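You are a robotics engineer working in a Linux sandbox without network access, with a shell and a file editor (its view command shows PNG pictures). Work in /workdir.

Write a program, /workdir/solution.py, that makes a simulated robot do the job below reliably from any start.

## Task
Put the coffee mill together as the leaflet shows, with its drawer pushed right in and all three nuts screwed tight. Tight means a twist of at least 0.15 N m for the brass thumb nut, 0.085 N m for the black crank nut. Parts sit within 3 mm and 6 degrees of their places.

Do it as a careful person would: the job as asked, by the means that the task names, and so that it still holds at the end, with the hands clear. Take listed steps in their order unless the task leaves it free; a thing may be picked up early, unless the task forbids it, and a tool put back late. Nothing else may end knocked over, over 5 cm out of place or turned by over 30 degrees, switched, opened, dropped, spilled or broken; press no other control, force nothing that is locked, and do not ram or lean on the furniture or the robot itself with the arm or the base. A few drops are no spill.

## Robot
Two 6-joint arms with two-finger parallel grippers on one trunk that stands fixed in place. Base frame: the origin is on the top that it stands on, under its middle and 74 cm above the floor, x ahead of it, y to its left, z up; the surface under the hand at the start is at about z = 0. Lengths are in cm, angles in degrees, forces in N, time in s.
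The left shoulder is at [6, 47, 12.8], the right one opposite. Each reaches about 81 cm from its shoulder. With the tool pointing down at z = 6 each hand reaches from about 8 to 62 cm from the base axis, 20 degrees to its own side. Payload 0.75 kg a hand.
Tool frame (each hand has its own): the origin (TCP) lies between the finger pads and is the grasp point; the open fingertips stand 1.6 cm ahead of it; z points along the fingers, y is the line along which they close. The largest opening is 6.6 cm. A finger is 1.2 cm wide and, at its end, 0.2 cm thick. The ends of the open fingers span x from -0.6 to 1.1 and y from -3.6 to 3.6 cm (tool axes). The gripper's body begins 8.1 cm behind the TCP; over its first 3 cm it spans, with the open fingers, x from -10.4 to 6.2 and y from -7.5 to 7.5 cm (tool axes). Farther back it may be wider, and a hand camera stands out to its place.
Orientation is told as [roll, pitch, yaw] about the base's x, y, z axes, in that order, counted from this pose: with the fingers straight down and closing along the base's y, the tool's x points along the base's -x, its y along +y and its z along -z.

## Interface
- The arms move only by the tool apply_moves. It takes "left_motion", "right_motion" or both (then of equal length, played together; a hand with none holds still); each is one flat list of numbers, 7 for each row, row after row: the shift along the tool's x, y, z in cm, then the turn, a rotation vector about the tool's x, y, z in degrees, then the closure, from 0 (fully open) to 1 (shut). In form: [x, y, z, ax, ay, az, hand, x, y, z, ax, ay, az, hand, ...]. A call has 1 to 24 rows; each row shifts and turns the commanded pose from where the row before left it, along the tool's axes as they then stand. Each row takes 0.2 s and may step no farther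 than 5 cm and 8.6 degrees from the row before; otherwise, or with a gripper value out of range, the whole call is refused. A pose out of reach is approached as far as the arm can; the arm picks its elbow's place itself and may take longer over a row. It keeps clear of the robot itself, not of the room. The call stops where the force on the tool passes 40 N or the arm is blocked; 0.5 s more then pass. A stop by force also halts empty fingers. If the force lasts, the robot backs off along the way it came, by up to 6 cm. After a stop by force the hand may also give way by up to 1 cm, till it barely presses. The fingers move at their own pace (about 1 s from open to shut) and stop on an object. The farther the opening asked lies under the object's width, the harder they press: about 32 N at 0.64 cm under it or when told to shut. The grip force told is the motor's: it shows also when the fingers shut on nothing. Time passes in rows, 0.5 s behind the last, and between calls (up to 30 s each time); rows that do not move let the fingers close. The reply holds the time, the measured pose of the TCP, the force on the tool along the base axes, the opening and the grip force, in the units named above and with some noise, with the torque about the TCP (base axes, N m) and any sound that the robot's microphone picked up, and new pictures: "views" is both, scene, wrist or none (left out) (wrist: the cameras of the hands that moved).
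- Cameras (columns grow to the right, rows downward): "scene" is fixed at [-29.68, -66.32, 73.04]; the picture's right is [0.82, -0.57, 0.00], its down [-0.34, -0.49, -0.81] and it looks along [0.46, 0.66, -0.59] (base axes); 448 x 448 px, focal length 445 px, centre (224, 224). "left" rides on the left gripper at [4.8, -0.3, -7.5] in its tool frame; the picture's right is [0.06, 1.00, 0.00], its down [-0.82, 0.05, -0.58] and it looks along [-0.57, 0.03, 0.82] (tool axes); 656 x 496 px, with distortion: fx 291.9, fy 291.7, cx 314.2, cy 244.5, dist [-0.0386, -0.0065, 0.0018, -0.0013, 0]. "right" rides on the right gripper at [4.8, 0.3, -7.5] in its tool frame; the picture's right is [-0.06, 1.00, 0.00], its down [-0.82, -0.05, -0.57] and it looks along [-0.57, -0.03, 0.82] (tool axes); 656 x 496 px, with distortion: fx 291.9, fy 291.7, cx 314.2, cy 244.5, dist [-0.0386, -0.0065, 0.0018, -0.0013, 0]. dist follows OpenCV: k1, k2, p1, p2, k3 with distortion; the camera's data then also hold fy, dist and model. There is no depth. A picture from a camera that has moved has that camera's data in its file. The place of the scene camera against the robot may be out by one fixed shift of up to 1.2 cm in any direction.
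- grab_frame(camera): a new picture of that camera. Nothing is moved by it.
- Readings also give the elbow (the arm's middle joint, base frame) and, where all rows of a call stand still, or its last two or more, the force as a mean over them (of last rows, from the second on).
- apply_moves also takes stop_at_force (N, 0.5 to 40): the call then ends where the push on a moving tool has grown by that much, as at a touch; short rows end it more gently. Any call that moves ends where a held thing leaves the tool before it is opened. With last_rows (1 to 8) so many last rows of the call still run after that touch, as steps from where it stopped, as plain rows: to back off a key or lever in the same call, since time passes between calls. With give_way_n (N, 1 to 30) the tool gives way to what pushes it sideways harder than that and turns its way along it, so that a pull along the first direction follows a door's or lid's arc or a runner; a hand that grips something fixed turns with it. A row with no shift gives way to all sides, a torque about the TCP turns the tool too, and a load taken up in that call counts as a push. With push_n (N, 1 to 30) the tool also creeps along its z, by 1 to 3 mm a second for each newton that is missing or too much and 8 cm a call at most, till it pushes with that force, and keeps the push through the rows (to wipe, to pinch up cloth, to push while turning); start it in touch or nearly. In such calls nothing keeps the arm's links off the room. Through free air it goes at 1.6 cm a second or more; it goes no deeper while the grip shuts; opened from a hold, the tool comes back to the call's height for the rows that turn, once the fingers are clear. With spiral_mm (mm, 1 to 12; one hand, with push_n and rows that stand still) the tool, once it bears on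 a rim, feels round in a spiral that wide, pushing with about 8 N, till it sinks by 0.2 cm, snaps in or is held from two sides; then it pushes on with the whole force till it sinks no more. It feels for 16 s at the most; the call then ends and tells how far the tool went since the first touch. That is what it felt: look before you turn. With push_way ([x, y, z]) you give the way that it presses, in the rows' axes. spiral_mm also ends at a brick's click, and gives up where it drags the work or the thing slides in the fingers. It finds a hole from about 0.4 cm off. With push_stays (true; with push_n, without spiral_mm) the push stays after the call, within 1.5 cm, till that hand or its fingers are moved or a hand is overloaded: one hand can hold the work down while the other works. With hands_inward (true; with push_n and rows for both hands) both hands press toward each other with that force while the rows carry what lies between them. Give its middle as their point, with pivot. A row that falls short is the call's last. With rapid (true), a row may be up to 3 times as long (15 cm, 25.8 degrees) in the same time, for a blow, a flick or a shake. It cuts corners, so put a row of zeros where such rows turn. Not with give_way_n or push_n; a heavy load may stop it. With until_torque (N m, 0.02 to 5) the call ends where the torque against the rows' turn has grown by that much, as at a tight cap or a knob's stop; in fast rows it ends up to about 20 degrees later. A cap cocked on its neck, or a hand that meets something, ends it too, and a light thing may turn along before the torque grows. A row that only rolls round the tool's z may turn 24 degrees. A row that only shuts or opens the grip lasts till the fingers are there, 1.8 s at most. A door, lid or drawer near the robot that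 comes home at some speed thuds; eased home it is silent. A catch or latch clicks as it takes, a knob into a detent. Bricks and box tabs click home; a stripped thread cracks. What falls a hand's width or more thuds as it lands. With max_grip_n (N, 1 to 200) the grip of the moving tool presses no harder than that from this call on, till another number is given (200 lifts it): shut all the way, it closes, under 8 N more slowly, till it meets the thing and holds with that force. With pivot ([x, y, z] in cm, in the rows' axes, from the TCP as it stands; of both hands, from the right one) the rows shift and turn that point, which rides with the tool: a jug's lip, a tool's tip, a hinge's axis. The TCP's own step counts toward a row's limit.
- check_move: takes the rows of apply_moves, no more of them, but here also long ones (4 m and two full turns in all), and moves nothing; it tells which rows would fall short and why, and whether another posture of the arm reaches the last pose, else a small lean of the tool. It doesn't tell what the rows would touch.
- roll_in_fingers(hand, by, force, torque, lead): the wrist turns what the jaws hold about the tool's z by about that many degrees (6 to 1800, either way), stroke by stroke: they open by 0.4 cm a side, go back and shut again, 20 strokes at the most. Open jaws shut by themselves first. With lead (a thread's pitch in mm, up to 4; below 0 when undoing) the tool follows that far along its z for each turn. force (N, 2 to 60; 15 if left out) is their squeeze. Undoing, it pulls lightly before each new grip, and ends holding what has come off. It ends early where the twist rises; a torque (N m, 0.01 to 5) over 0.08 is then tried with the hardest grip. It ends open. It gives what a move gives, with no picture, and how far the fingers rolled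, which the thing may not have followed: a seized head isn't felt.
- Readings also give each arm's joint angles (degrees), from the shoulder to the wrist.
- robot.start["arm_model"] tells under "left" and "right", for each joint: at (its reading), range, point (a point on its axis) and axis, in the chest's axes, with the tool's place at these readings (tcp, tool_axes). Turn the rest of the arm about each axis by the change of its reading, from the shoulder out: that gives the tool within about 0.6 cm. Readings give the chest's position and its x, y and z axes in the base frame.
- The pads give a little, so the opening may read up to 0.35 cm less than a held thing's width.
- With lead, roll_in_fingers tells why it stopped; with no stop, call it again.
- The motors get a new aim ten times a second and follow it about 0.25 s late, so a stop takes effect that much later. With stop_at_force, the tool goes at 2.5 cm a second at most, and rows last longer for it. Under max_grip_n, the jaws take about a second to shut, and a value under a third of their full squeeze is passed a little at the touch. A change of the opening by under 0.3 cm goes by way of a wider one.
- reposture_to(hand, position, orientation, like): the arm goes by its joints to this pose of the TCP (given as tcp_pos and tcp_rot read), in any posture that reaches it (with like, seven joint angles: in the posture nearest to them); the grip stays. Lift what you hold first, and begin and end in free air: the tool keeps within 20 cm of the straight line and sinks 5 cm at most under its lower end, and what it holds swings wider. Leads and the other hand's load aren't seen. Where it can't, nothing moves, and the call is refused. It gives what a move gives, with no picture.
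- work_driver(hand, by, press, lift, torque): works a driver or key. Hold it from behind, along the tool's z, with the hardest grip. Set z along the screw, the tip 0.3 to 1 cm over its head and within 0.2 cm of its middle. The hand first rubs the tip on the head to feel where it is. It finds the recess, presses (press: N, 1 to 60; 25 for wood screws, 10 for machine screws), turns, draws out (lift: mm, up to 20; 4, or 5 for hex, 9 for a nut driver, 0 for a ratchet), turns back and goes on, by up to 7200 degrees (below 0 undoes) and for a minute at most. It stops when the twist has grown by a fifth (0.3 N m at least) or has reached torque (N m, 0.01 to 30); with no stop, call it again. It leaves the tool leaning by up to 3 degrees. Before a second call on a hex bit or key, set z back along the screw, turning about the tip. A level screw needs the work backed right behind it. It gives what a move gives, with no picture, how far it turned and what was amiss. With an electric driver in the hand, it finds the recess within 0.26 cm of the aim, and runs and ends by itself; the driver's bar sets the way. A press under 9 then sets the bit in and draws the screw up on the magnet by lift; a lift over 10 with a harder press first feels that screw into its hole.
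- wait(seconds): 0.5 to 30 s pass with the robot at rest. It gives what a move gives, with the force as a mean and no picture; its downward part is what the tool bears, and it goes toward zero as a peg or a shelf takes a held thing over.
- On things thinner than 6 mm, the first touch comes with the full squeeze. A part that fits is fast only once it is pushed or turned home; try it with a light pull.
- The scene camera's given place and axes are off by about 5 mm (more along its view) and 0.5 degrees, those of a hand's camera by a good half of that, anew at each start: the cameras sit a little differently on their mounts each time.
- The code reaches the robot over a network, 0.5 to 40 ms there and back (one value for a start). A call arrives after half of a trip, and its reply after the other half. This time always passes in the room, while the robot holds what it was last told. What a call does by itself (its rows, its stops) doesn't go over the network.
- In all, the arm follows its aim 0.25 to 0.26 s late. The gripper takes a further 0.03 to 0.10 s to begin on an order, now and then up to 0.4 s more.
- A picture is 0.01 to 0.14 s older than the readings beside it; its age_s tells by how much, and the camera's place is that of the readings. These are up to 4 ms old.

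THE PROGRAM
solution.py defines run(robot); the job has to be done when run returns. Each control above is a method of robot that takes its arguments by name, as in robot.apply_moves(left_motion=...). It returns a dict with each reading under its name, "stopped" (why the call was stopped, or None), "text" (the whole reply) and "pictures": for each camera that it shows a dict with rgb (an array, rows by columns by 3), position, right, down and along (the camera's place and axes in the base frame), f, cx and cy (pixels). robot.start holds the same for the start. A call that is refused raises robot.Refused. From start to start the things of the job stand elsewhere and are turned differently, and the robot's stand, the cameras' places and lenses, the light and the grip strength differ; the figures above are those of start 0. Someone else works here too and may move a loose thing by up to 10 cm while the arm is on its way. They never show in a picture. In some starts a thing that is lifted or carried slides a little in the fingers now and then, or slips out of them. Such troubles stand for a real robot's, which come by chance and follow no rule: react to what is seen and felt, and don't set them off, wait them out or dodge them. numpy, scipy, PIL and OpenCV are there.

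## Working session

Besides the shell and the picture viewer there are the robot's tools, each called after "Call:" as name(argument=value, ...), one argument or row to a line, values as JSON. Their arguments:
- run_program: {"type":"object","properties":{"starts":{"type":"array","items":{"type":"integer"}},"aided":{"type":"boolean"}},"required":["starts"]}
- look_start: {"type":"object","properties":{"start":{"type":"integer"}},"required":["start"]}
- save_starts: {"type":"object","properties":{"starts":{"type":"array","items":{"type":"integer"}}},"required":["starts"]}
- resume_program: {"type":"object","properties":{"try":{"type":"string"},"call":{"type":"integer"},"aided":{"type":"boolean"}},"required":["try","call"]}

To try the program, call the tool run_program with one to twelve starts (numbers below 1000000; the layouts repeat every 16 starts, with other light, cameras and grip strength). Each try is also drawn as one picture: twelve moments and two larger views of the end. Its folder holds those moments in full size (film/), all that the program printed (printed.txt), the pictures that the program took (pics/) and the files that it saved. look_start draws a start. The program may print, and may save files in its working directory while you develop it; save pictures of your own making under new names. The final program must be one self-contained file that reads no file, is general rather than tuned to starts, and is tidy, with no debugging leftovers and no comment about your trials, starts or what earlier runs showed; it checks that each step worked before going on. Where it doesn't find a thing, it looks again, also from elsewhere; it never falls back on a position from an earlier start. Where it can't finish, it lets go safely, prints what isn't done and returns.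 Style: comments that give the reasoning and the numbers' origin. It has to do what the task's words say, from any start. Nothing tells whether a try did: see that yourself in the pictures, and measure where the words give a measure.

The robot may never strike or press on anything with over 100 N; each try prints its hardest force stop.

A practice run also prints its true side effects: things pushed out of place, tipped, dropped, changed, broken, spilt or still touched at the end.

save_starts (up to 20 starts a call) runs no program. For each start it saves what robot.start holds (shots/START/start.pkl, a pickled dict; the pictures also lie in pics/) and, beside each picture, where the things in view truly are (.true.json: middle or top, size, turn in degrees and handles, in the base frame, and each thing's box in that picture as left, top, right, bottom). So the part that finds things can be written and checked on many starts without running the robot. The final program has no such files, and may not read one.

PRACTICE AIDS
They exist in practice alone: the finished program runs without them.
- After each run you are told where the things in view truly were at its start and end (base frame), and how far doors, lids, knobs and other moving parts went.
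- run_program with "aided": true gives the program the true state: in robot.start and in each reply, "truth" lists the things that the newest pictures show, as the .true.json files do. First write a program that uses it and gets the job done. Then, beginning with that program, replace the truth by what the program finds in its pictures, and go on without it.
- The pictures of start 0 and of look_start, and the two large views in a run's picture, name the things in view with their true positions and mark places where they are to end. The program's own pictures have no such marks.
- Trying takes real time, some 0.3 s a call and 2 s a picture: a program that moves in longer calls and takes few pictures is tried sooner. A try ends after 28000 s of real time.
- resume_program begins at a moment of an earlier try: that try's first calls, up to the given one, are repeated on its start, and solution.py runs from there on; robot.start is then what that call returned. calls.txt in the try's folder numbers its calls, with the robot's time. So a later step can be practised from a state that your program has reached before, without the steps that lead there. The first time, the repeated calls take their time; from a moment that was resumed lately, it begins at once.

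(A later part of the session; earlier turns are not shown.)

```bash
cd /workdir; ls; ls src dev runs; wc -l src/*.py dev/*.py; cat src/a_geo.py
```

```text
__pycache__
dev
pics
runs
shots
solution.py
src
start0
tmp
dev:
dbg.py
dims.py
e1.py
e2.py
e3.py
e4.py
e5.py
e6.py
e7.py
e8.py
e9.py
fake.py
geo.py
hand.py
harness.py
kin.py
lg.py
lib0.py
main.py
mk.sh
mont.py
prof.py
sheet.py
t1.py
t10.py
t11.py
t12.py
t13.py
t14.py
t15.py
t16.py
t17.py
t18.py
t19.py
t2.py
t20.py
t21.py
t22.py
t3.py
t4.py
t5.py
t6.py
t7.py
t8.py
t9.py

runs:
002_start1
003_start0
004_start0
004_start2
005_start2
006_start0
006_start2
007_start3
008_start3
009_start0
009_start10
009_start13
009_start2
009_start3
009_start5
009_start7
009_start8
010_start2
010_start8
011_start8
012_start8

src:
a_geo.py
b_vis.py
c_arm.py
d_parts.py
e_find.py
f_cell.py
g_hand.py
h_mill.py
   214 src/a_geo.py
   155 src/b_vis.py
   329 src/c_arm.py
    81 src/d_parts.py
   223 src/e_find.py
   112 src/f_cell.py
   144 src/g_hand.py
   138 src/h_mill.py
    25 dev/dbg.py
    69 dev/dims.py
    14 dev/e1.py
    25 dev/e2.py
    35 dev/e3.py
    16 dev/e4.py
    22 dev/e5.py
    22 dev/e6.py
    34 dev/e7.py
    30 dev/e8.py
    16 dev/e9.py
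    27 dev/fake.py
   177 dev/geo.py
    34 dev/hand.py
    62 dev/harness.py
    19 dev/kin.py
    39 dev/lg.py
    53 dev/lib0.py
    46 dev/main.py
    18 dev/mont.py
     4 dev/prof.py
    12 dev/sheet.py
    12 dev/t1.py
    16 dev/t10.py
    26 dev/t11.py
    12 dev/t12.py
    20 dev/t13.py
    26 dev/t14.py
    17 dev/t15.py
    12 dev/t16.py
    15 dev/t17.py
     8 dev/t18.py
     8 dev/t19.py
    15 dev/t2.py
     3 dev/t20.py
    11 dev/t21.py
    12 dev/t22.py
    28 dev/t3.py
    33 dev/t4.py
    27 dev/t5.py
    22 dev/t6.py
    18 dev/t7.py
    69 dev/t8.py
    26 dev/t9.py
  2631 total
"""Put the coffee mill together with two soft arms and their hand cameras.

The arms' readings are some degrees and millimetres off, and the parts fit to within a millimetre.
So every part is placed by sight: the outlines of the mill and of the held part are fitted in one and
the same picture, which gives the one's place against the other whatever the arm's errors are.

Units are cm, degrees and N.  A pose is a 4 x 4 matrix.
"""
import itertools
from collections import namedtuple

import cv2
import numpy as np
from scipy.spatial import cKDTree


# ------------------------------------------------------------------------------------------ geometry

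inv = np.linalg.inv
norm = np.linalg.norm


def unit(v):
    v = np.asarray(v, float)
    return v / (norm(v, axis=-1, keepdims=True) + 1e-12)


def rot(vector):
    return cv2.Rodrigues(np.radians(np.asarray(vector, float)))[0]


def rotvec(pose):
    sine = (pose[[2, 0, 1], [1, 2, 0]] - pose[[1, 2, 0], [2, 0, 1]]) / 2
    if norm(sine) < 1e-3 and pose[0, 0] + pose[1, 1] + pose[2, 2] > 2:  # OpenCV rounds tiny turns to none
        return np.degrees(sine)
    return np.degrees(cv2.Rodrigues(pose[:3, :3])[0].ravel())


def frame(point=(0, 0, 0), turn=(0, 0, 0)):
    """A pose from a point and a rotation matrix or rotation vector."""
    pose = np.eye(4)
    pose[:3, 3] = point
    pose[:3, :3] = turn if np.ndim(turn) == 2 else rot(turn)
    return pose


def twist(six):
    return frame(six[:3], six[3:6])


def flat(x, y, yaw=0.0, z=0.0):
    return frame((x, y, z), (0, 0, yaw))


def raised(pose, height):
    return frame((0, 0, height)) @ pose


def apply(pose, points):
    return np.asarray(points) @ pose[:3, :3].T + pose[:3, 3]


def gap(goal, pose):
    """Shift and turn that lead from pose to goal, along the axes that both are given in."""
    return np.concatenate([goal[:3, 3] - pose[:3, 3], rotvec(goal[:3, :3] @ pose[:3, :3].T)])


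def between(start, end, share):
    step = gap(end, start) * share
    return frame(start[:3, 3] + step[:3], rot(step[3:]) @ start[:3, :3])


def yaw_of(pose):
    return np.degrees(np.arctan2(pose[1, 0] - pose[0, 1], pose[0, 0] + pose[1, 1]))


def tilt_of(pose):
    return np.degrees(np.arccos(np.clip(pose[2, 2], -1, 1)))


def wrap(angle, period=360):
    return (angle + period / 2) % period - period / 2


FINGERS_DOWN = np.diag([-1.0, 1, -1])


def hand_pose(point, yaw, lean=0.0):
    """The tool at a point, fingers down.  A lean below 0 points them away from the camera's side."""
    return frame(point, rot((0, 0, yaw)) @ rot((0, lean, 0)) @ FINGERS_DOWN)


# -------------------------------------------------------------------------------------------- shapes
# A solid is a loft: a stack of loops with equally many points, running up its outside.

def loop(radius, z, centre=(0, 0), n=36):
    angle = np.arange(n) * 2 * np.pi / n
    return np.column_stack([centre[0] + radius * np.cos(angle), centre[1] + radius * np.sin(angle),
                            np.full(n, float(z))])


def hexagon(across, z, n=36):
    """With a flat facing the x axis."""
    return loop(across / 2 / np.cos(np.radians(wrap(np.arange(n) * 360 / n, 60))), z, n=n)


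def notched(radius, depth, z):
    """With twelve notches, one of them on the x axis."""
    return loop(radius - depth * (np.arange(36) % 3 == 0), z)


def square(half, corner, z, n=36):
    angle = np.radians(np.arange(4)[:, None] * 90 + np.linspace(0, 90, n // 4)).ravel()
    signs = np.repeat([[1, 1], [-1, 1], [-1, -1], [1, -1]], n // 4, axis=0)
    rim = signs * (half - corner) + corner * np.column_stack([np.cos(angle), np.sin(angle)])
    return np.column_stack([rim, np.full(n, float(z))])


def rect(x0, x1, y0, y1, z):
    return np.array([[x1, y1, z], [x0, y1, z], [x0, y0, z], [x1, y0, z]], float)


def capped(*loops):
    return np.array([loops[0] * 0 + loops[0].mean(0), *loops, loops[-1] * 0 + loops[-1].mean(0)])


def ring(*loops):
    return np.array([*loops, loops[0]])


def turned(profile, centre=(0, 0), n=36):
    return [loop(radius, z, centre, n) for radius, z in profile]


def box(x0, x1, y0, y1, z0, z1):
    return capped(rect(x0, x1, y0, y1, z0), rect(x0, x1, y0, y1, z1))


def along_x(loft):
    """Lays a loft's z along -x, so that its x points up."""
    return loft @ rot((0, -90, 0)).T


class Shape:
    """Solids as triangles, as samples along their edges (for outlines) and as a cloud (for clearance)."""

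    def __init__(self, *lofts, pitch=0.1):
        self.lofts = lofts
        self.corners = corners = np.concatenate([loft.reshape(-1, 3) for loft in lofts])
        triangles, edges, first = [], [], 0
        for loft in lofts:
            rows, n = loft.shape[:2]
            here = first + np.arange(rows * n).reshape(rows, n)
            first += rows * n
            beside = np.roll(here, -1, 1)
            a, b, c, d = here[:-1], beside[:-1], beside[1:], here[1:]
            faces = unit(np.cross(corners[c] - corners[a], corners[d] - corners[b]))
            triangles += [np.stack(t, -1).reshape(-1, 3) for t in ((a, b, c), (a, c, d))]
            for ends, other in ((b, np.roll(faces, 1, 0)), (d, np.roll(faces, 1, 1))):
                edges.append((a.ravel(), ends.ravel(), other.reshape(-1, 3), faces.reshape(-1, 3)))
        triangles = np.concatenate(triangles)
        a, b, c = np.moveaxis(corners[triangles], 1, 0)
        area = norm(np.cross(b - a, c - a), axis=1) / 2
        self.triangles = triangles[area > 1e-7]

        # A Kronecker sequence spreads the cloud evenly over the surface: about one point per 0.3 cm^2.
        k = np.arange(np.clip(int(area.sum() / 0.3), 200, 3500)) + 0.5
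        face = np.searchsorted(np.cumsum(area), k / len(k) * area.sum())
        u, v = np.sqrt(k * 0.7549 % 1)[:, None], (k * 0.5698 % 1)[:, None]
        self.cloud = a[face] * (1 - u) + b[face] * u * (1 - v) + c[face] * u * v
        self.bounds = np.array([corners.min(0), corners.max(0)])

        start, end, side1, side2 = (np.concatenate(column) for column in zip(*edges))
        length, bend = norm(corners[start] - corners[end], axis=1), (side1 * side2).sum(1)
        count = np.where((length > 1e-5) & (bend < 0.9999), np.maximum(1, np.round(length / pitch)), 0).astype(int)
        edge = np.repeat(np.arange(len(count)), count)
        share = (np.arange(len(edge)) - np.repeat(np.cumsum(count) - count, count) + 0.5) / count[edge]
        self.ends, self.share = (start[edge], end[edge]), share[:, None]
        self.points = corners[start[edge]] * (1 - self.share) + corners[end[edge]] * self.share
        self.tangents = unit(corners[end[edge]] - corners[start[edge]])
        self.sides = side1[edge], side2[edge]
        self.outward = unit(side1[edge] + side2[edge])
        self.sharp = bend[edge] < np.cos(np.radians(28))  # gentler bends are the facets of a round

    def outline(self, pose, others=()):
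        """The edge samples that a camera sees (pose: in its axes), and which of them end a face's view."""
        to_eye = inv(pose)[:3, 3] - self.points
        faces1, faces2 = ((side * to_eye).sum(1) > 0 for side in self.sides)
        index = np.flatnonzero((faces1 != faces2) | (self.sharp & faces1 & faces2))
        lifted = apply(pose, self.points[index] + 0.015 * self.outward[index])
        seen = lifted[:, 2] > 1
        for shape, where in (*others, (self, pose)):
            seen[seen] = ~shape.hides(where, lifted[seen])
        return index[seen], (faces1 != faces2)[index[seen]]

    def hides(self, pose, points):
        """Which of these points lie behind the shape; both are given in a camera's axes."""
        corners, hidden = apply(pose, self.corners), np.zeros(len(points), bool)
        # Only points within the shape's bounds in the picture need the test against each triangle.
        rays, span = (p[:, :2] / np.maximum(p[:, 2:], 1e-3) for p in (points, corners))
        near = np.flatnonzero(((rays > span.min(0)) & (rays < span.max(0))).all(1) & (points[:, 2] > corners[:, 2].min()))
        if len(near):
            a, b, c = np.moveaxis(corners[self.triangles], 1, 0)
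            normal = np.cross(b - a, c - a)
            depth = (normal * a).sum(1)
            front = depth < 0
            points = points[near].astype(np.float32)
            covered = points @ normal[front].T.astype(np.float32) < depth[front].astype(np.float32)
            for p, q in ((a, b), (b, c), (c, a)):
                covered &= points @ np.cross(p[front], q[front]).T.astype(np.float32) <= 0
            hidden[near] = covered.any(1)
        return hidden
```

```bash
cd /workdir; cat src/b_vis.py
```

```text
# ------------------------------------------------------------------------------------------ pictures

class View:
    """A hand camera's picture.  pose is the camera's best known place; fingers is what they hide."""

    def __init__(self, picture):
        self.rgb = picture["rgb"]
        self.height, self.width = self.rgb.shape[:2]
        self.focal = float(picture["f"]), float(picture["fy"])
        self.centre = float(picture["cx"]), float(picture["cy"])
        self.lens = [float(k) for k in picture["dist"]]
        left, _, right = np.linalg.svd(np.column_stack([picture[axis] for axis in ("right", "down", "along")]))
        self.told = self.pose = frame(picture["position"], left @ right)
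        self.smooth = cv2.GaussianBlur(self.rgb.astype(np.float32), (0, 0), 0.7)
        self.fingers = ()

    def pixels(self, points):
        """Where points, given in the camera's axes, show."""
        depth = np.maximum(points[..., 2], 0.3)
        x, y = points[..., 0] / depth, points[..., 1] / depth
        r2 = np.minimum(x * x + y * y, 2.6)  # past the picture's corner the lens formula folds back
        k1, k2, p1, p2 = self.lens[:4]
        gain = 1 + k1 * r2 + k2 * r2 * r2
        bent = [x * gain + 2 * p1 * x * y + p2 * (r2 + 2 * x * x), y * gain + 2 * p2 * x * y + p1 * (r2 + 2 * y * y)]
        return np.stack([bent[k] * self.focal[k] + self.centre[k] for k in (0, 1)], -1)

    def within(self, pixels, margin=3):
        u, v = pixels[..., 0], pixels[..., 1]
        return (u > margin) & (u < self.width - 1 - margin) & (v > margin) & (v < self.height - 1 - margin)

    def sample(self, pixels, image=None):
        pixels = pixels.astype(np.float32)
        return cv2.remap(self.smooth if image is None else image, pixels[..., 0], pixels[..., 1], cv2.INTER_LINEAR,
                         borderMode=cv2.BORDER_REPLICATE)

    def cover(self, shape, pose):
        """The pixels that a shape covers (pose: in the camera's axes)."""
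        mask = np.zeros((self.height, self.width), np.uint8)
        points = apply(pose, shape.corners)
        ahead = (points[shape.triangles, 2] > 0.3).all(1)
        for triangle in np.round(self.pixels(points)[shape.triangles[ahead]]).astype(np.int32):
            cv2.fillConvexPoly(mask, triangle, 1)
        return mask


# How well a step from one colour (inside) to another (outside) suits an edge.  Logarithms make that
# independent of the light; the 12 keeps the grain of dark pixels from counting.

def any_step(inside, outside):
    return norm(np.log((inside + 12) / (outside + 12)), axis=-1)


def dark_inside(inside, outside):
    return np.log((outside + 12) / (inside + 12)).mean(-1)


def wood_inside(inside, outside):
    step = np.log((inside + 12) / (outside + 12))
    return 2 * np.maximum(step[..., 0] - step[..., 1], 0) + 0.3 * norm(step, axis=-1)


class Outline:
    """A shape's edges against those of a picture.  pose(x) is its place in the camera's axes."""

    def __init__(self, view, shape, pose, others=(), step=any_step, keep=None):
        self.view, self.shape, self.pose, self.step, self.keep = view, shape, pose, step, keep
        self.others, self.drawn = (*view.fingers, *others), None

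    def search(self, x, reach):
        """Notes the four strongest edges of the picture within reach pixels across each sample."""
        shape, view, pose = self.shape, self.view, self.pose(x)
        if self.drawn is None or norm(gap(pose, self.drawn) / [1, 1, 1, 10, 10, 10]) > 0.1:
            self.drawn, self.visible = pose, shape.outline(pose, self.others)
        index, rim = self.visible
        at, ahead, out = (view.pixels(apply(pose, shape.points[index] + 0.01 * way))
                          for way in (0, shape.tangents[index], shape.outward[index]))
        along = unit(ahead - at)
        across = along[:, ::-1] * [1, -1]
        across *= np.where(((out - at) * across).sum(1) < 0, -1, 1)[:, None]
        wanted = np.flatnonzero(view.within(at) & (self.keep(shape.points[index]) if self.keep else True))
        cells = np.round(at[wanted] / 2.5) @ [1, 4096]  # closer samples would only repeat the same pixels
        wanted = wanted[np.unique(cells, return_index=True)[1]]
        self.index, self.at, self.across, along, rim = (a[wanted] for a in (index, at, across, along, rim))
        self.offsets = self.strengths = np.zeros((0, 4))
        if not len(wanted):
            return
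        steps = np.arange(-reach - 3, reach + 3.1)
        lines = self.at[:, None] + steps[:, None] * self.across[:, None]
        colour = sum(view.sample(lines + side * along[:, None]) for side in (-1.5, 0, 1.5)) / 3
        slope = norm(colour[:, 2:] - colour[:, :-2], axis=-1)
        before, peak, after = slope[:, :-2], slope[:, 1:-1], slope[:, 2:]
        inside, outside = colour[:, :-4], colour[:, 4:]
        strength = np.where(rim[:, None], self.step(inside, outside), any_step(inside, outside))
        is_edge = (peak > before) & (peak >= after) & (peak > 4) & view.within(lines[:, 2:-2], 2)
        strength = np.maximum(strength - 0.06, 0) * is_edge  # wood grain and noise stay under 6 %
        offset = steps[2:-2] + is_edge * 0.5 * (before - after) / np.minimum(before - 2 * peak + after, -1e-6)
        best = np.argsort(-strength, axis=1)[:, :4]
        self.offsets = np.take_along_axis(offset, best, 1)
        self.strengths = np.take_along_axis(strength / (strength + 0.25), best, 1)

    def shift(self, x):
        """How far, in pixels across the edge, each sample has gone since the search."""
        return ((self.view.pixels(apply(self.pose(x), self.shape.points[self.index])) - self.at) * self.across).sum(1)

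    def hits(self, x, within=1.2):
        return ((np.abs(self.offsets - self.shift(x)[:, None]) < within) & (self.strengths > 0.1)).any(1)

    def match(self, x):
        """How much edge lies right on the outline, per sample; finer than a count of hits."""
        self.search(x, 3)
        return (self.strengths * np.exp(-2 * self.offsets ** 2)).max(1).sum() / (len(self.index) + 5)


class Fit:
    """Lays outlines on their pictures' edges, starting from x, with a prior of 0 and spread sigma.

    Each round pulls the samples toward the edges within its blur (pixels).  score is the share of
    the samples that end on an edge, count their number, and cov the covariance of x.
    """

    def __init__(self, outlines, x, sigma, blurs):
        x, prior = np.array(x, float), 1 / np.square(np.array(sigma, float))
        for blur in blurs:
            for outline in outlines:
                outline.search(x, int(2.5 * blur + 2))
            slopes = np.column_stack([np.concatenate([o.shift(x + nudge) for o in outlines]) / 1e-3
                                      for nudge in 1e-3 * np.eye(len(x))])
            offsets = np.concatenate([o.offsets for o in outlines])
            strengths = np.concatenate([o.strengths for o in outlines])
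            step = np.zeros(len(x))
            for width in blur * np.linspace(1, 0.65, 8):
                pull = strengths * np.exp(-0.5 * ((offsets - (slopes @ step)[:, None]) / width) ** 2)
                total = pull.sum(1)
                aim = (pull * offsets).sum(1) / (total + 1e-9)
                weight = total / (total + 0.25) / (4 * width ** 2)  # neighbours err alike: four count as one
                normal = (slopes * weight[:, None]).T @ slopes + np.diag(prior)
                step = np.linalg.solve(normal, slopes.T @ (weight * aim) - prior * x)
            x += step
        hits = np.concatenate([o.hits(x) for o in outlines])
        self.outlines, self.x, self.cov = outlines, x, inv(normal)
        self.count, self.score = len(hits), hits.sum() / (len(hits) + 5)


def best_fit(make_outlines, starts, sigma, blurs, enough=1.0):
    """The best of the fits from several starting points."""
    best = None
    for start in starts:
        fit = Fit(make_outlines(), start, sigma, blurs)
        if best is None or fit.score > best.score:
            best = fit
        if best.score >= enough:
            break
    return best
```

```bash
cd /workdir; cat src/c_arm.py
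```

```text
# ------------------------------------------------------------------------------------------ the arms

OPEN = 6.6  # the largest opening
FINGERTIP = 1.58  # ahead of the TCP


class FingerEdges:
    """The edges of the open fingers that the hand's own camera sees, as measured in its pictures."""

    def __init__(self, width):
        lines = np.array([[(0.8, 0, 1.576), (-0.02, 0, 1.576), (0, -1, 0)],  # from, to, outward
                          [(0.882, 0.21, 1.5), (1.767, 2.224, -3), (1, 0, 0)],
                          [(-0.196, 0.018, 1.394), (-2.341, 0.618, -4.5), (-1, -1, 0)],
                          [(0.93, 0.76, -4.31), (0.779, 0.637, -3.416), (-1, 0, 0)]])
        lines[:, :2, 1] += width / 2
        start, end, self.outward = np.repeat(np.concatenate([lines, lines * [1, -1, 1]]), 24, axis=0).swapaxes(0, 1)
        self.points = start + (end - start) * np.tile((np.arange(24) + 0.5) / 24, 8)[:, None]
        self.tangents = unit(end - start)

    def outline(self, pose, others=()):
        return np.arange(len(self.points)), np.ones(len(self.points), bool)


def finger_solids(width):
    """Both fingers, slightly too thick, for what they hide from the camera."""
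    blade = capped(rect(-3.16, 2.46, 0.74, 3.36, -6.5), rect(-0.19, 0.96, -0.06, 0.24, 1.64))
    bulge = np.array([(1.85, -3.7), (2.3, -4), (2.75, -4.6), (2.85, -5.3), (2.6, -6), (3.2, -7.2), (0, -7.2), (0, -3.7)])
    root = capped(*(np.insert(bulge, 1, y, axis=1) for y in (0.55, 2.6)))
    one = [loft + [0, width / 2, 0] for loft in (blade, root)]
    return Shape(*one, *((loft * [1, -1, 1])[:, ::-1] for loft in one), pitch=9)


def hand_boxes(width):
    """Boxes (low corner, high corner) round the hand in tool axes, measured in the other hand's pictures."""
    y = width / 2
    finger = np.array([[(-0.45, y, 0.8), (1.05, y + 0.55, 1.6)], [(-0.75, y, 0), (1.2, y + 0.9, 0.8)],
                       [(-1.6, y + 0.15, -2.3), (1.65, y + 1.8, 0)], [(-2.9, y + 0.4, -8.1), (2.9, y + 2.7, -2.3)]])
    body = np.array([[(-2.4, -7.5, -10.5), (2.4, 7.5, -8.1)],  # the rail
                     [(-3.5, -3, -11), (6.2, 3, -8.1)],  # the links that drive the fingers
                     [(-10.6, -2.4, -14.5), (-3, 2.4, -9.6)],  # the housing that stands out
                     [(-3.3, -3.3, -23.5), (3.3, 3.3, -10.5)]])  # the wrist
    return np.concatenate([finger, np.sort(finger * [1, -1, 1], axis=1), body])


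def box_distance(boxes, points):
    """The least distance from the boxes to the points; below 0 where a point is inside."""
    if not len(points):
        return 99.0
    beyond = np.abs(points[:, None] - boxes.mean(1)) - (boxes[:, 1] - boxes[:, 0]) / 2
    return float((norm(np.maximum(beyond, 0), axis=-1) + np.minimum(beyond.max(-1), 0)).min())


def lowest(boxes, pose):
    """The height of the boxes' lowest corner."""
    return (boxes * pose[2, :3]).min(1).sum(1).min() + pose[2, 3]


def distance_to(cloud, boxes, pose, enough):
    """The least distance from boxes to a cloud (a k-d tree), but no more than enough."""
    middles, radii = apply(pose, boxes.mean(1)), norm(boxes[:, 1] - boxes[:, 0], axis=1) / 2
    back = inv(pose)
    for k in np.flatnonzero(cloud.query(middles, distance_upper_bound=radii.max() + enough)[0] < radii + enough):
        near = cloud.data[cloud.query_ball_point(middles[k], radii[k] + max(enough, 0))]
        enough = min(enough, box_distance(boxes[k:k + 1], apply(back, near)))
    return enough


class Trouble(Exception):
    """A step did not work; it may be worth another try."""


class Arm:
    """One arm.  Its methods take and give true poses: its readings, corrected by `errors`."""

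    JOINTS = [0, 1, 3, 4, 5, 6]  # of the seven readings, the third is no joint

    def __init__(self, robot, name):
        self.robot, self.name, start = robot, name, robot.start
        model, chest = start["arm_model"][name], np.array(start["chest position"])
        self.zero, self.limits, self.hinges, axes = (np.array(model[key], float)[self.JOINTS]
                                                     for key in ("at", "range", "point", "axis"))
        self.hinges, self.axes = self.hinges + chest, unit(axes)
        self.spins = np.zeros((6, 4, 4))  # each joint's turn is the exponential of this matrix times its angle
        self.spins[:, :3, :3] = np.cross(np.eye(3), self.axes[:, None])
        self.spins[:, :3, 3] = np.cross(self.hinges, self.axes)
        left, _, right = np.linalg.svd(np.transpose(model["tool_axes"]))
        self.zero_tool = frame(model["tcp"] + chest, left @ right)
        self.side = np.sign(self.hinges[0, 1])
        self.errors = np.zeros(9)  # what to add to the six joint readings, and a shift of the whole arm
        self.lead = np.zeros(6)  # how far each joint's aim lies ahead of the joint
        self.closure = 0.0
        self.held = self.grasp = None  # the part in the hand, and its pose in tool axes
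        self.read(start)

        # The camera sits some millimetres off its told place.  The open fingers show by how much.
        view = View(start["pictures"][name])
        self.told_mount = inv(self.reading) @ view.told

        def mount(x):
            return frame(x[:3]) @ self.told_mount @ frame(turn=x[3:])

        edges = FingerEdges(self.width)
        fit = best_fit(lambda: [Outline(view, edges, lambda x: inv(mount(x)), step=dark_inside)],
                       0.4 * np.vstack([np.zeros(6), np.eye(6)[:2], -np.eye(6)[:2]]), [0.3] * 3 + [0.2] * 3,
                       (14, 8, 5, 3, 2, 1, 0.7), enough=0.85)
        self.mount, self.mount_score = mount(fit.x), fit.score

    # Kinematics

    def chain(self, joints):
        """The tool's pose as it would be read at these joint angles, its Jacobian, and the joints' places."""
        angles = np.radians(joints - self.zero)[:, None, None]
        turns = np.eye(4) + np.sin(angles) * self.spins + (1 - np.cos(angles)) * self.spins @ self.spins
        links = np.array(list(itertools.accumulate(turns, np.matmul)))
        places = (links[:, :3, :3] @ self.hinges[..., None])[..., 0] + links[:, :3, 3]
        axes = (links[:, :3, :3] @ self.axes[..., None])[..., 0]
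        pose = links[-1] @ self.zero_tool
        return pose, np.vstack([np.radians(np.cross(axes, pose[:3, 3] - places)).T, axes.T]), places

    def unchain(self, pose, joints):
        """Joint angles for a pose as it would be read, by Newton's method; None if it is out of reach."""
        joints = np.array(joints, float)
        for _ in range(14):
            here, slopes, _ = self.chain(joints)
            left = gap(pose, here)
            if np.abs(left).max() < 2e-3:
                return joints
            step = np.linalg.solve(slopes.T @ slopes + 1e-6 * np.eye(6), slopes.T @ left)
            joints += step * min(1, 45 / np.abs(step).max())
        return None

    def tool_at(self, joints, errors=None):
        errors = self.errors if errors is None else errors
        return frame(errors[6:]) @ self.chain(joints + errors[:6])[0]

    def joints_for(self, pose, near=None):
        """Joint readings for a true pose; None where the arm can't or shouldn't go."""
        if near is None:  # elbow up, facing the pose, and rolled about right
            toward = pose[:2, 3] - self.hinges[0, :2]
            near = np.array([np.degrees(np.arctan2(toward[1], toward[0])) * self.axes[0, 2], 10, 80, 0, 90, 0])
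            here, slopes, _ = self.chain(near)
            near[5] = gap(pose, here)[3:] @ slopes[3:, 5]
        joints = self.unchain(frame(-self.errors[6:]) @ pose, near + self.errors[:6])
        if joints is None:
            return None
        joints -= self.errors[:6]
        joints[5] = near[5] + wrap(joints[5] - near[5]) if abs(near[5]) < 150 else wrap(joints[5])
        # Furniture stands close behind the shoulders: leaning back by over 32 degrees meets it.
        # A wrist pitched under 12 degrees, or an elbow nearly straight, is near a singularity.
        low, high = np.maximum(self.limits[:, 0] + 4, [-180, -28, 12, -100, 12, -180]), self.limits[:, 1] - 4
        return joints if (joints > low).all() and (joints < high).all() else None

    @property
    def tool(self):
        return self.tool_at(self.joints)

    def read(self, reply):
        roll, pitch, yaw = map(rot, np.diag(reply[self.name + "_tcp_rot"]))
        self.reading = frame(reply[self.name + "_tcp_pos"], yaw @ pitch @ roll @ FINGERS_DOWN)
        # The tool's pose is read more finely than the joints are.
        self.joints = self.unchain(self.reading, np.array(reply[self.name + "_joint angles"])[self.JOINTS])
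        self.width, self.squeeze = reply[self.name + "_width"], reply[self.name + "_finger_force"]
        self.force = np.array(reply[self.name + "_wrist_force"])
        self.torque = np.array(reply[self.name + "_ft_torque"])

    def look(self):
        view = View(self.robot.grab_frame(camera=self.name)["pictures"][self.name])
        view.arm, view.joints = self, self.unchain(view.told @ inv(self.told_mount), self.joints)
        view.pose = self.tool_at(view.joints) @ self.mount
        view.fingers = [(finger_solids(self.width), inv(self.mount))]
        return view

    # Motion

    def slack(self):
        """How far a joint's aim must lead before friction lets it move; the shoulder's grows with reach."""
        reach = norm(self.reading[:2, 3] - self.hinges[0, :2])
        return np.array([0.12, 0.2 + 0.012 * reach, 0.45, 0.12, 0.27, 0.13])

    def rows(self, path):
        """The steps (shift and turn) from each of a list of joint angles to the next."""
        poses = [self.chain(joints)[0] for joints in path]
        return [gap(inv(a) @ b, np.eye(4)) for a, b in zip(poses, poses[1:])]

    def motion(self, rows):
        return {self.name + "_motion": [float(value) for row in rows for value in (*row, self.closure)]}

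    def allows(self, path):
        """Asks the robot whether it would follow a path; near its own body it would swerve."""
        path = np.array([self.joints, *path])
        along = np.r_[0, np.cumsum(np.abs(np.diff(path, axis=0)).max(1) + 1e-6)]
        even = np.column_stack([np.interp(np.linspace(0, along[-1], 25), along, joint) for joint in path.T])
        return "short" not in self.robot.check_move(**self.motion(self.rows(even)))["text"]

    def play(self, rows, **options):
        """Plays rows with the present closure.  Returns why they stopped, or None."""
        for first in range(0, len(rows), 24):
            self.reply = self.robot.apply_moves(**self.motion(rows[first:first + 24]), **options)
            self.read(self.reply)
            if self.reply["stopped"]:
                self.lead = np.zeros(6)  # a stop sets the aim to where the arm is
                return self.reply["stopped"]
        return None

    def follow(self, path, pace=1.0, touching=False, **options):
        """Goes through a list of joint angles, with each joint's aim leading by what friction takes."""
        before, slack = self.joints, self.slack()
        aims, last = [before + self.lead], before
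        for joints in path:
            # Rows of 3 cm and 7 degrees at a pace of 1.  Joints that are there already get no lead.
            size = gap(self.chain(joints)[0], self.chain(last)[0])
            count = int(np.ceil(max(norm(size[:3]) / 3, norm(size[3:]) / 7, np.abs(joints - last).max() / 7) / pace))
            way = np.clip((joints - last) / 0.06, -1, 1)
            aims += list(np.linspace(last, joints, max(count, 1) + 1)[1:] + slack * way)
            last = joints
        stopped = self.play(self.rows(aims + aims[-1:]), **options)  # the last row lets the arm come to rest
        if not stopped:
            self.lead, moved = aims[-1] - self.joints, self.joints - before
            if not touching:
                # A joint that has moved trails by just the slack.  Each call's aim scatters by 0.1 degrees,
                # so after a short move that is only half believed.
                belief = np.clip(np.abs(moved) / 0.15 - 0.5, 0, 1) * np.clip(0.4 + np.abs(moved).max() / 10, 0, 1)
                self.lead += belief * (self.slack() * np.where(way == 0, np.sign(moved), np.sign(way)) - self.lead)
                self.lead = np.clip(self.lead, -slack - 0.25, slack + 0.25)
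        return stopped

    def line(self, start, end, joints):
        """Joint angles along a straight line, from joints (at start) on; None if it leaves the reach."""
        size, path = gap(end, start), [joints]
        for share in np.linspace(0, 1, 2 + int(max(norm(size[:3]) / 2.9, norm(size[3:]) / 6.9)))[1:]:
            path.append(self.joints_for(between(start, end, share), path[-1]))
            if path[-1] is None:
                return None
        return path[1:]

    def slide(self, goal, **options):
        """Goes straight to a pose.  Returns why it stopped, or None."""
        path = self.line(self.tool, goal, self.joints)
        if path is None:
            raise Trouble(f"the {self.name} arm can't go straight to {goal[:3, 3].round(1)}")
        return self.follow(path, **options)

    def settle(self, goal, within=0.05, tries=6, point=(0, 0, 0)):
        """Corrects until a point of the tool is this close to its place at goal (height counts half)."""
        for _ in range(tries):
            left = gap(goal @ frame(point), self.tool @ frame(point))
            if norm(left[:3] * [1, 1, 0.5]) < within and norm(left[3:]) < 0.25 + 3 * within:
                return True
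            stopped = self.slide(goal)
            if stopped:
                raise Trouble(stopped)
        return False

    def grip(self, width):
        """Opens or shuts the fingers toward a width."""
        self.closure = float(np.clip(1 - width / OPEN, 0, 1))
        return self.play([np.zeros(6)])

    def relax(self):
        """Takes the aim back to where the arm is, so that it no longer presses."""
        self.follow([self.joints], touching=True)

    # Keeping clear

    def clearance(self, pose, cloud, width=None, enough=3.0):
        """The hand's least distance to a cloud and, but for the fingertips, to the table."""
        boxes = hand_boxes(self.width if width is None else width)
        return distance_to(cloud, boxes, pose, min(enough, lowest(boxes[[2, 3, 6, 7, 8, 9, 10, 11]], pose)))

    def room(self, path, cloud):
        """The least distance that hand, load and forearm keep along a path, up to 2 cm."""
        least = 2.0
        for start, end in zip(path, path[1:]):
            for joints in np.linspace(start, end, 1 + int(np.ceil(np.abs(end - start).max() / 3))):
                pose, _, places = self.chain(joints + self.errors[:6])
                pose = frame(self.errors[6:]) @ pose
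                forearm = cloud.query(np.linspace(places[2], places[4], 6), distance_upper_bound=6)[0].min()
                least = self.clearance(pose, cloud, enough=min(least, pose[2, 3] - 1.6, forearm - 4))  # 8 cm wide
                if self.held:
                    load, where = self.held.shape.bounds[None], pose @ self.grasp
                    least = distance_to(cloud, load, where, min(least, lowest(load, where)))
                if least < 0.4:
                    return least
        return least

    def rest_pose(self):
        """Well to the arm's own side, clear of the other arm's work."""
        return hand_pose((30, 41 * self.side, 21), -14 * self.side)

    def rise(self, pose, joints):
        """Joint angles straight above a pose, every 3 cm, as far as the arm reaches."""
        steps = [joints]
        while len(steps) < 8 and steps[-1] is not None:
            steps.append(self.joints_for(raised(pose, 3 * len(steps)), steps[-1]))
        return [step for step in steps if step is not None]

    def route(self, goal, cloud):
        """A clear path to goal: straight up, across in the joints' own arcs, straight down; or None."""
        joints = self.joints_for(goal)
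        if joints is None:
            return None
        ups, downs = self.rise(self.tool, self.joints), self.rise(goal, joints)
        rooms = [[self.room([step, step], cloud) for step in steps] for steps in (ups, downs)]
        vias = [[]] + [[self.joints_for(hand_pose((23, 27 * self.side, z), -50 * self.side))] for z in (18, 27)]
        best, most = None, 0.4
        for up, down, via in sorted(itertools.product(range(len(ups)), range(len(downs)), range(3)),
                                    key=lambda choice: max(choice[:2]) + sum(choice[:2]) / 2 + 7 * choice[2]):
            if min(rooms[0][up], rooms[1][down]) > most:
                room = self.room([ups[up], *vias[via], downs[down]], cloud)
                path = ups[1:up + 1] + vias[via] + downs[down::-1]
                if room > most and self.allows(path):
                    best, most = path, room + 0.3
        return best

    def travel(self, goal, cloud, path=None):
        path = path or self.route(goal, cloud)
        if path is None:
            raise Trouble(f"the {self.name} arm has no clear way to {goal[:3, 3].round(1)}")
        stopped = self.follow(path)
        if stopped:
            raise Trouble(stopped)

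    def viewpoint(self, target, distance, yaw, lean=0.0, above=22):
        """The tool pose that shows a target at a distance, so many degrees above the picture's middle."""
        pose = hand_pose((0, 0, 0), yaw, lean)
        spot = distance * np.array([0, -np.sin(np.radians(above)), np.cos(np.radians(above))])
        return frame(np.asarray(target) - apply(pose @ self.mount, spot)) @ pose
```

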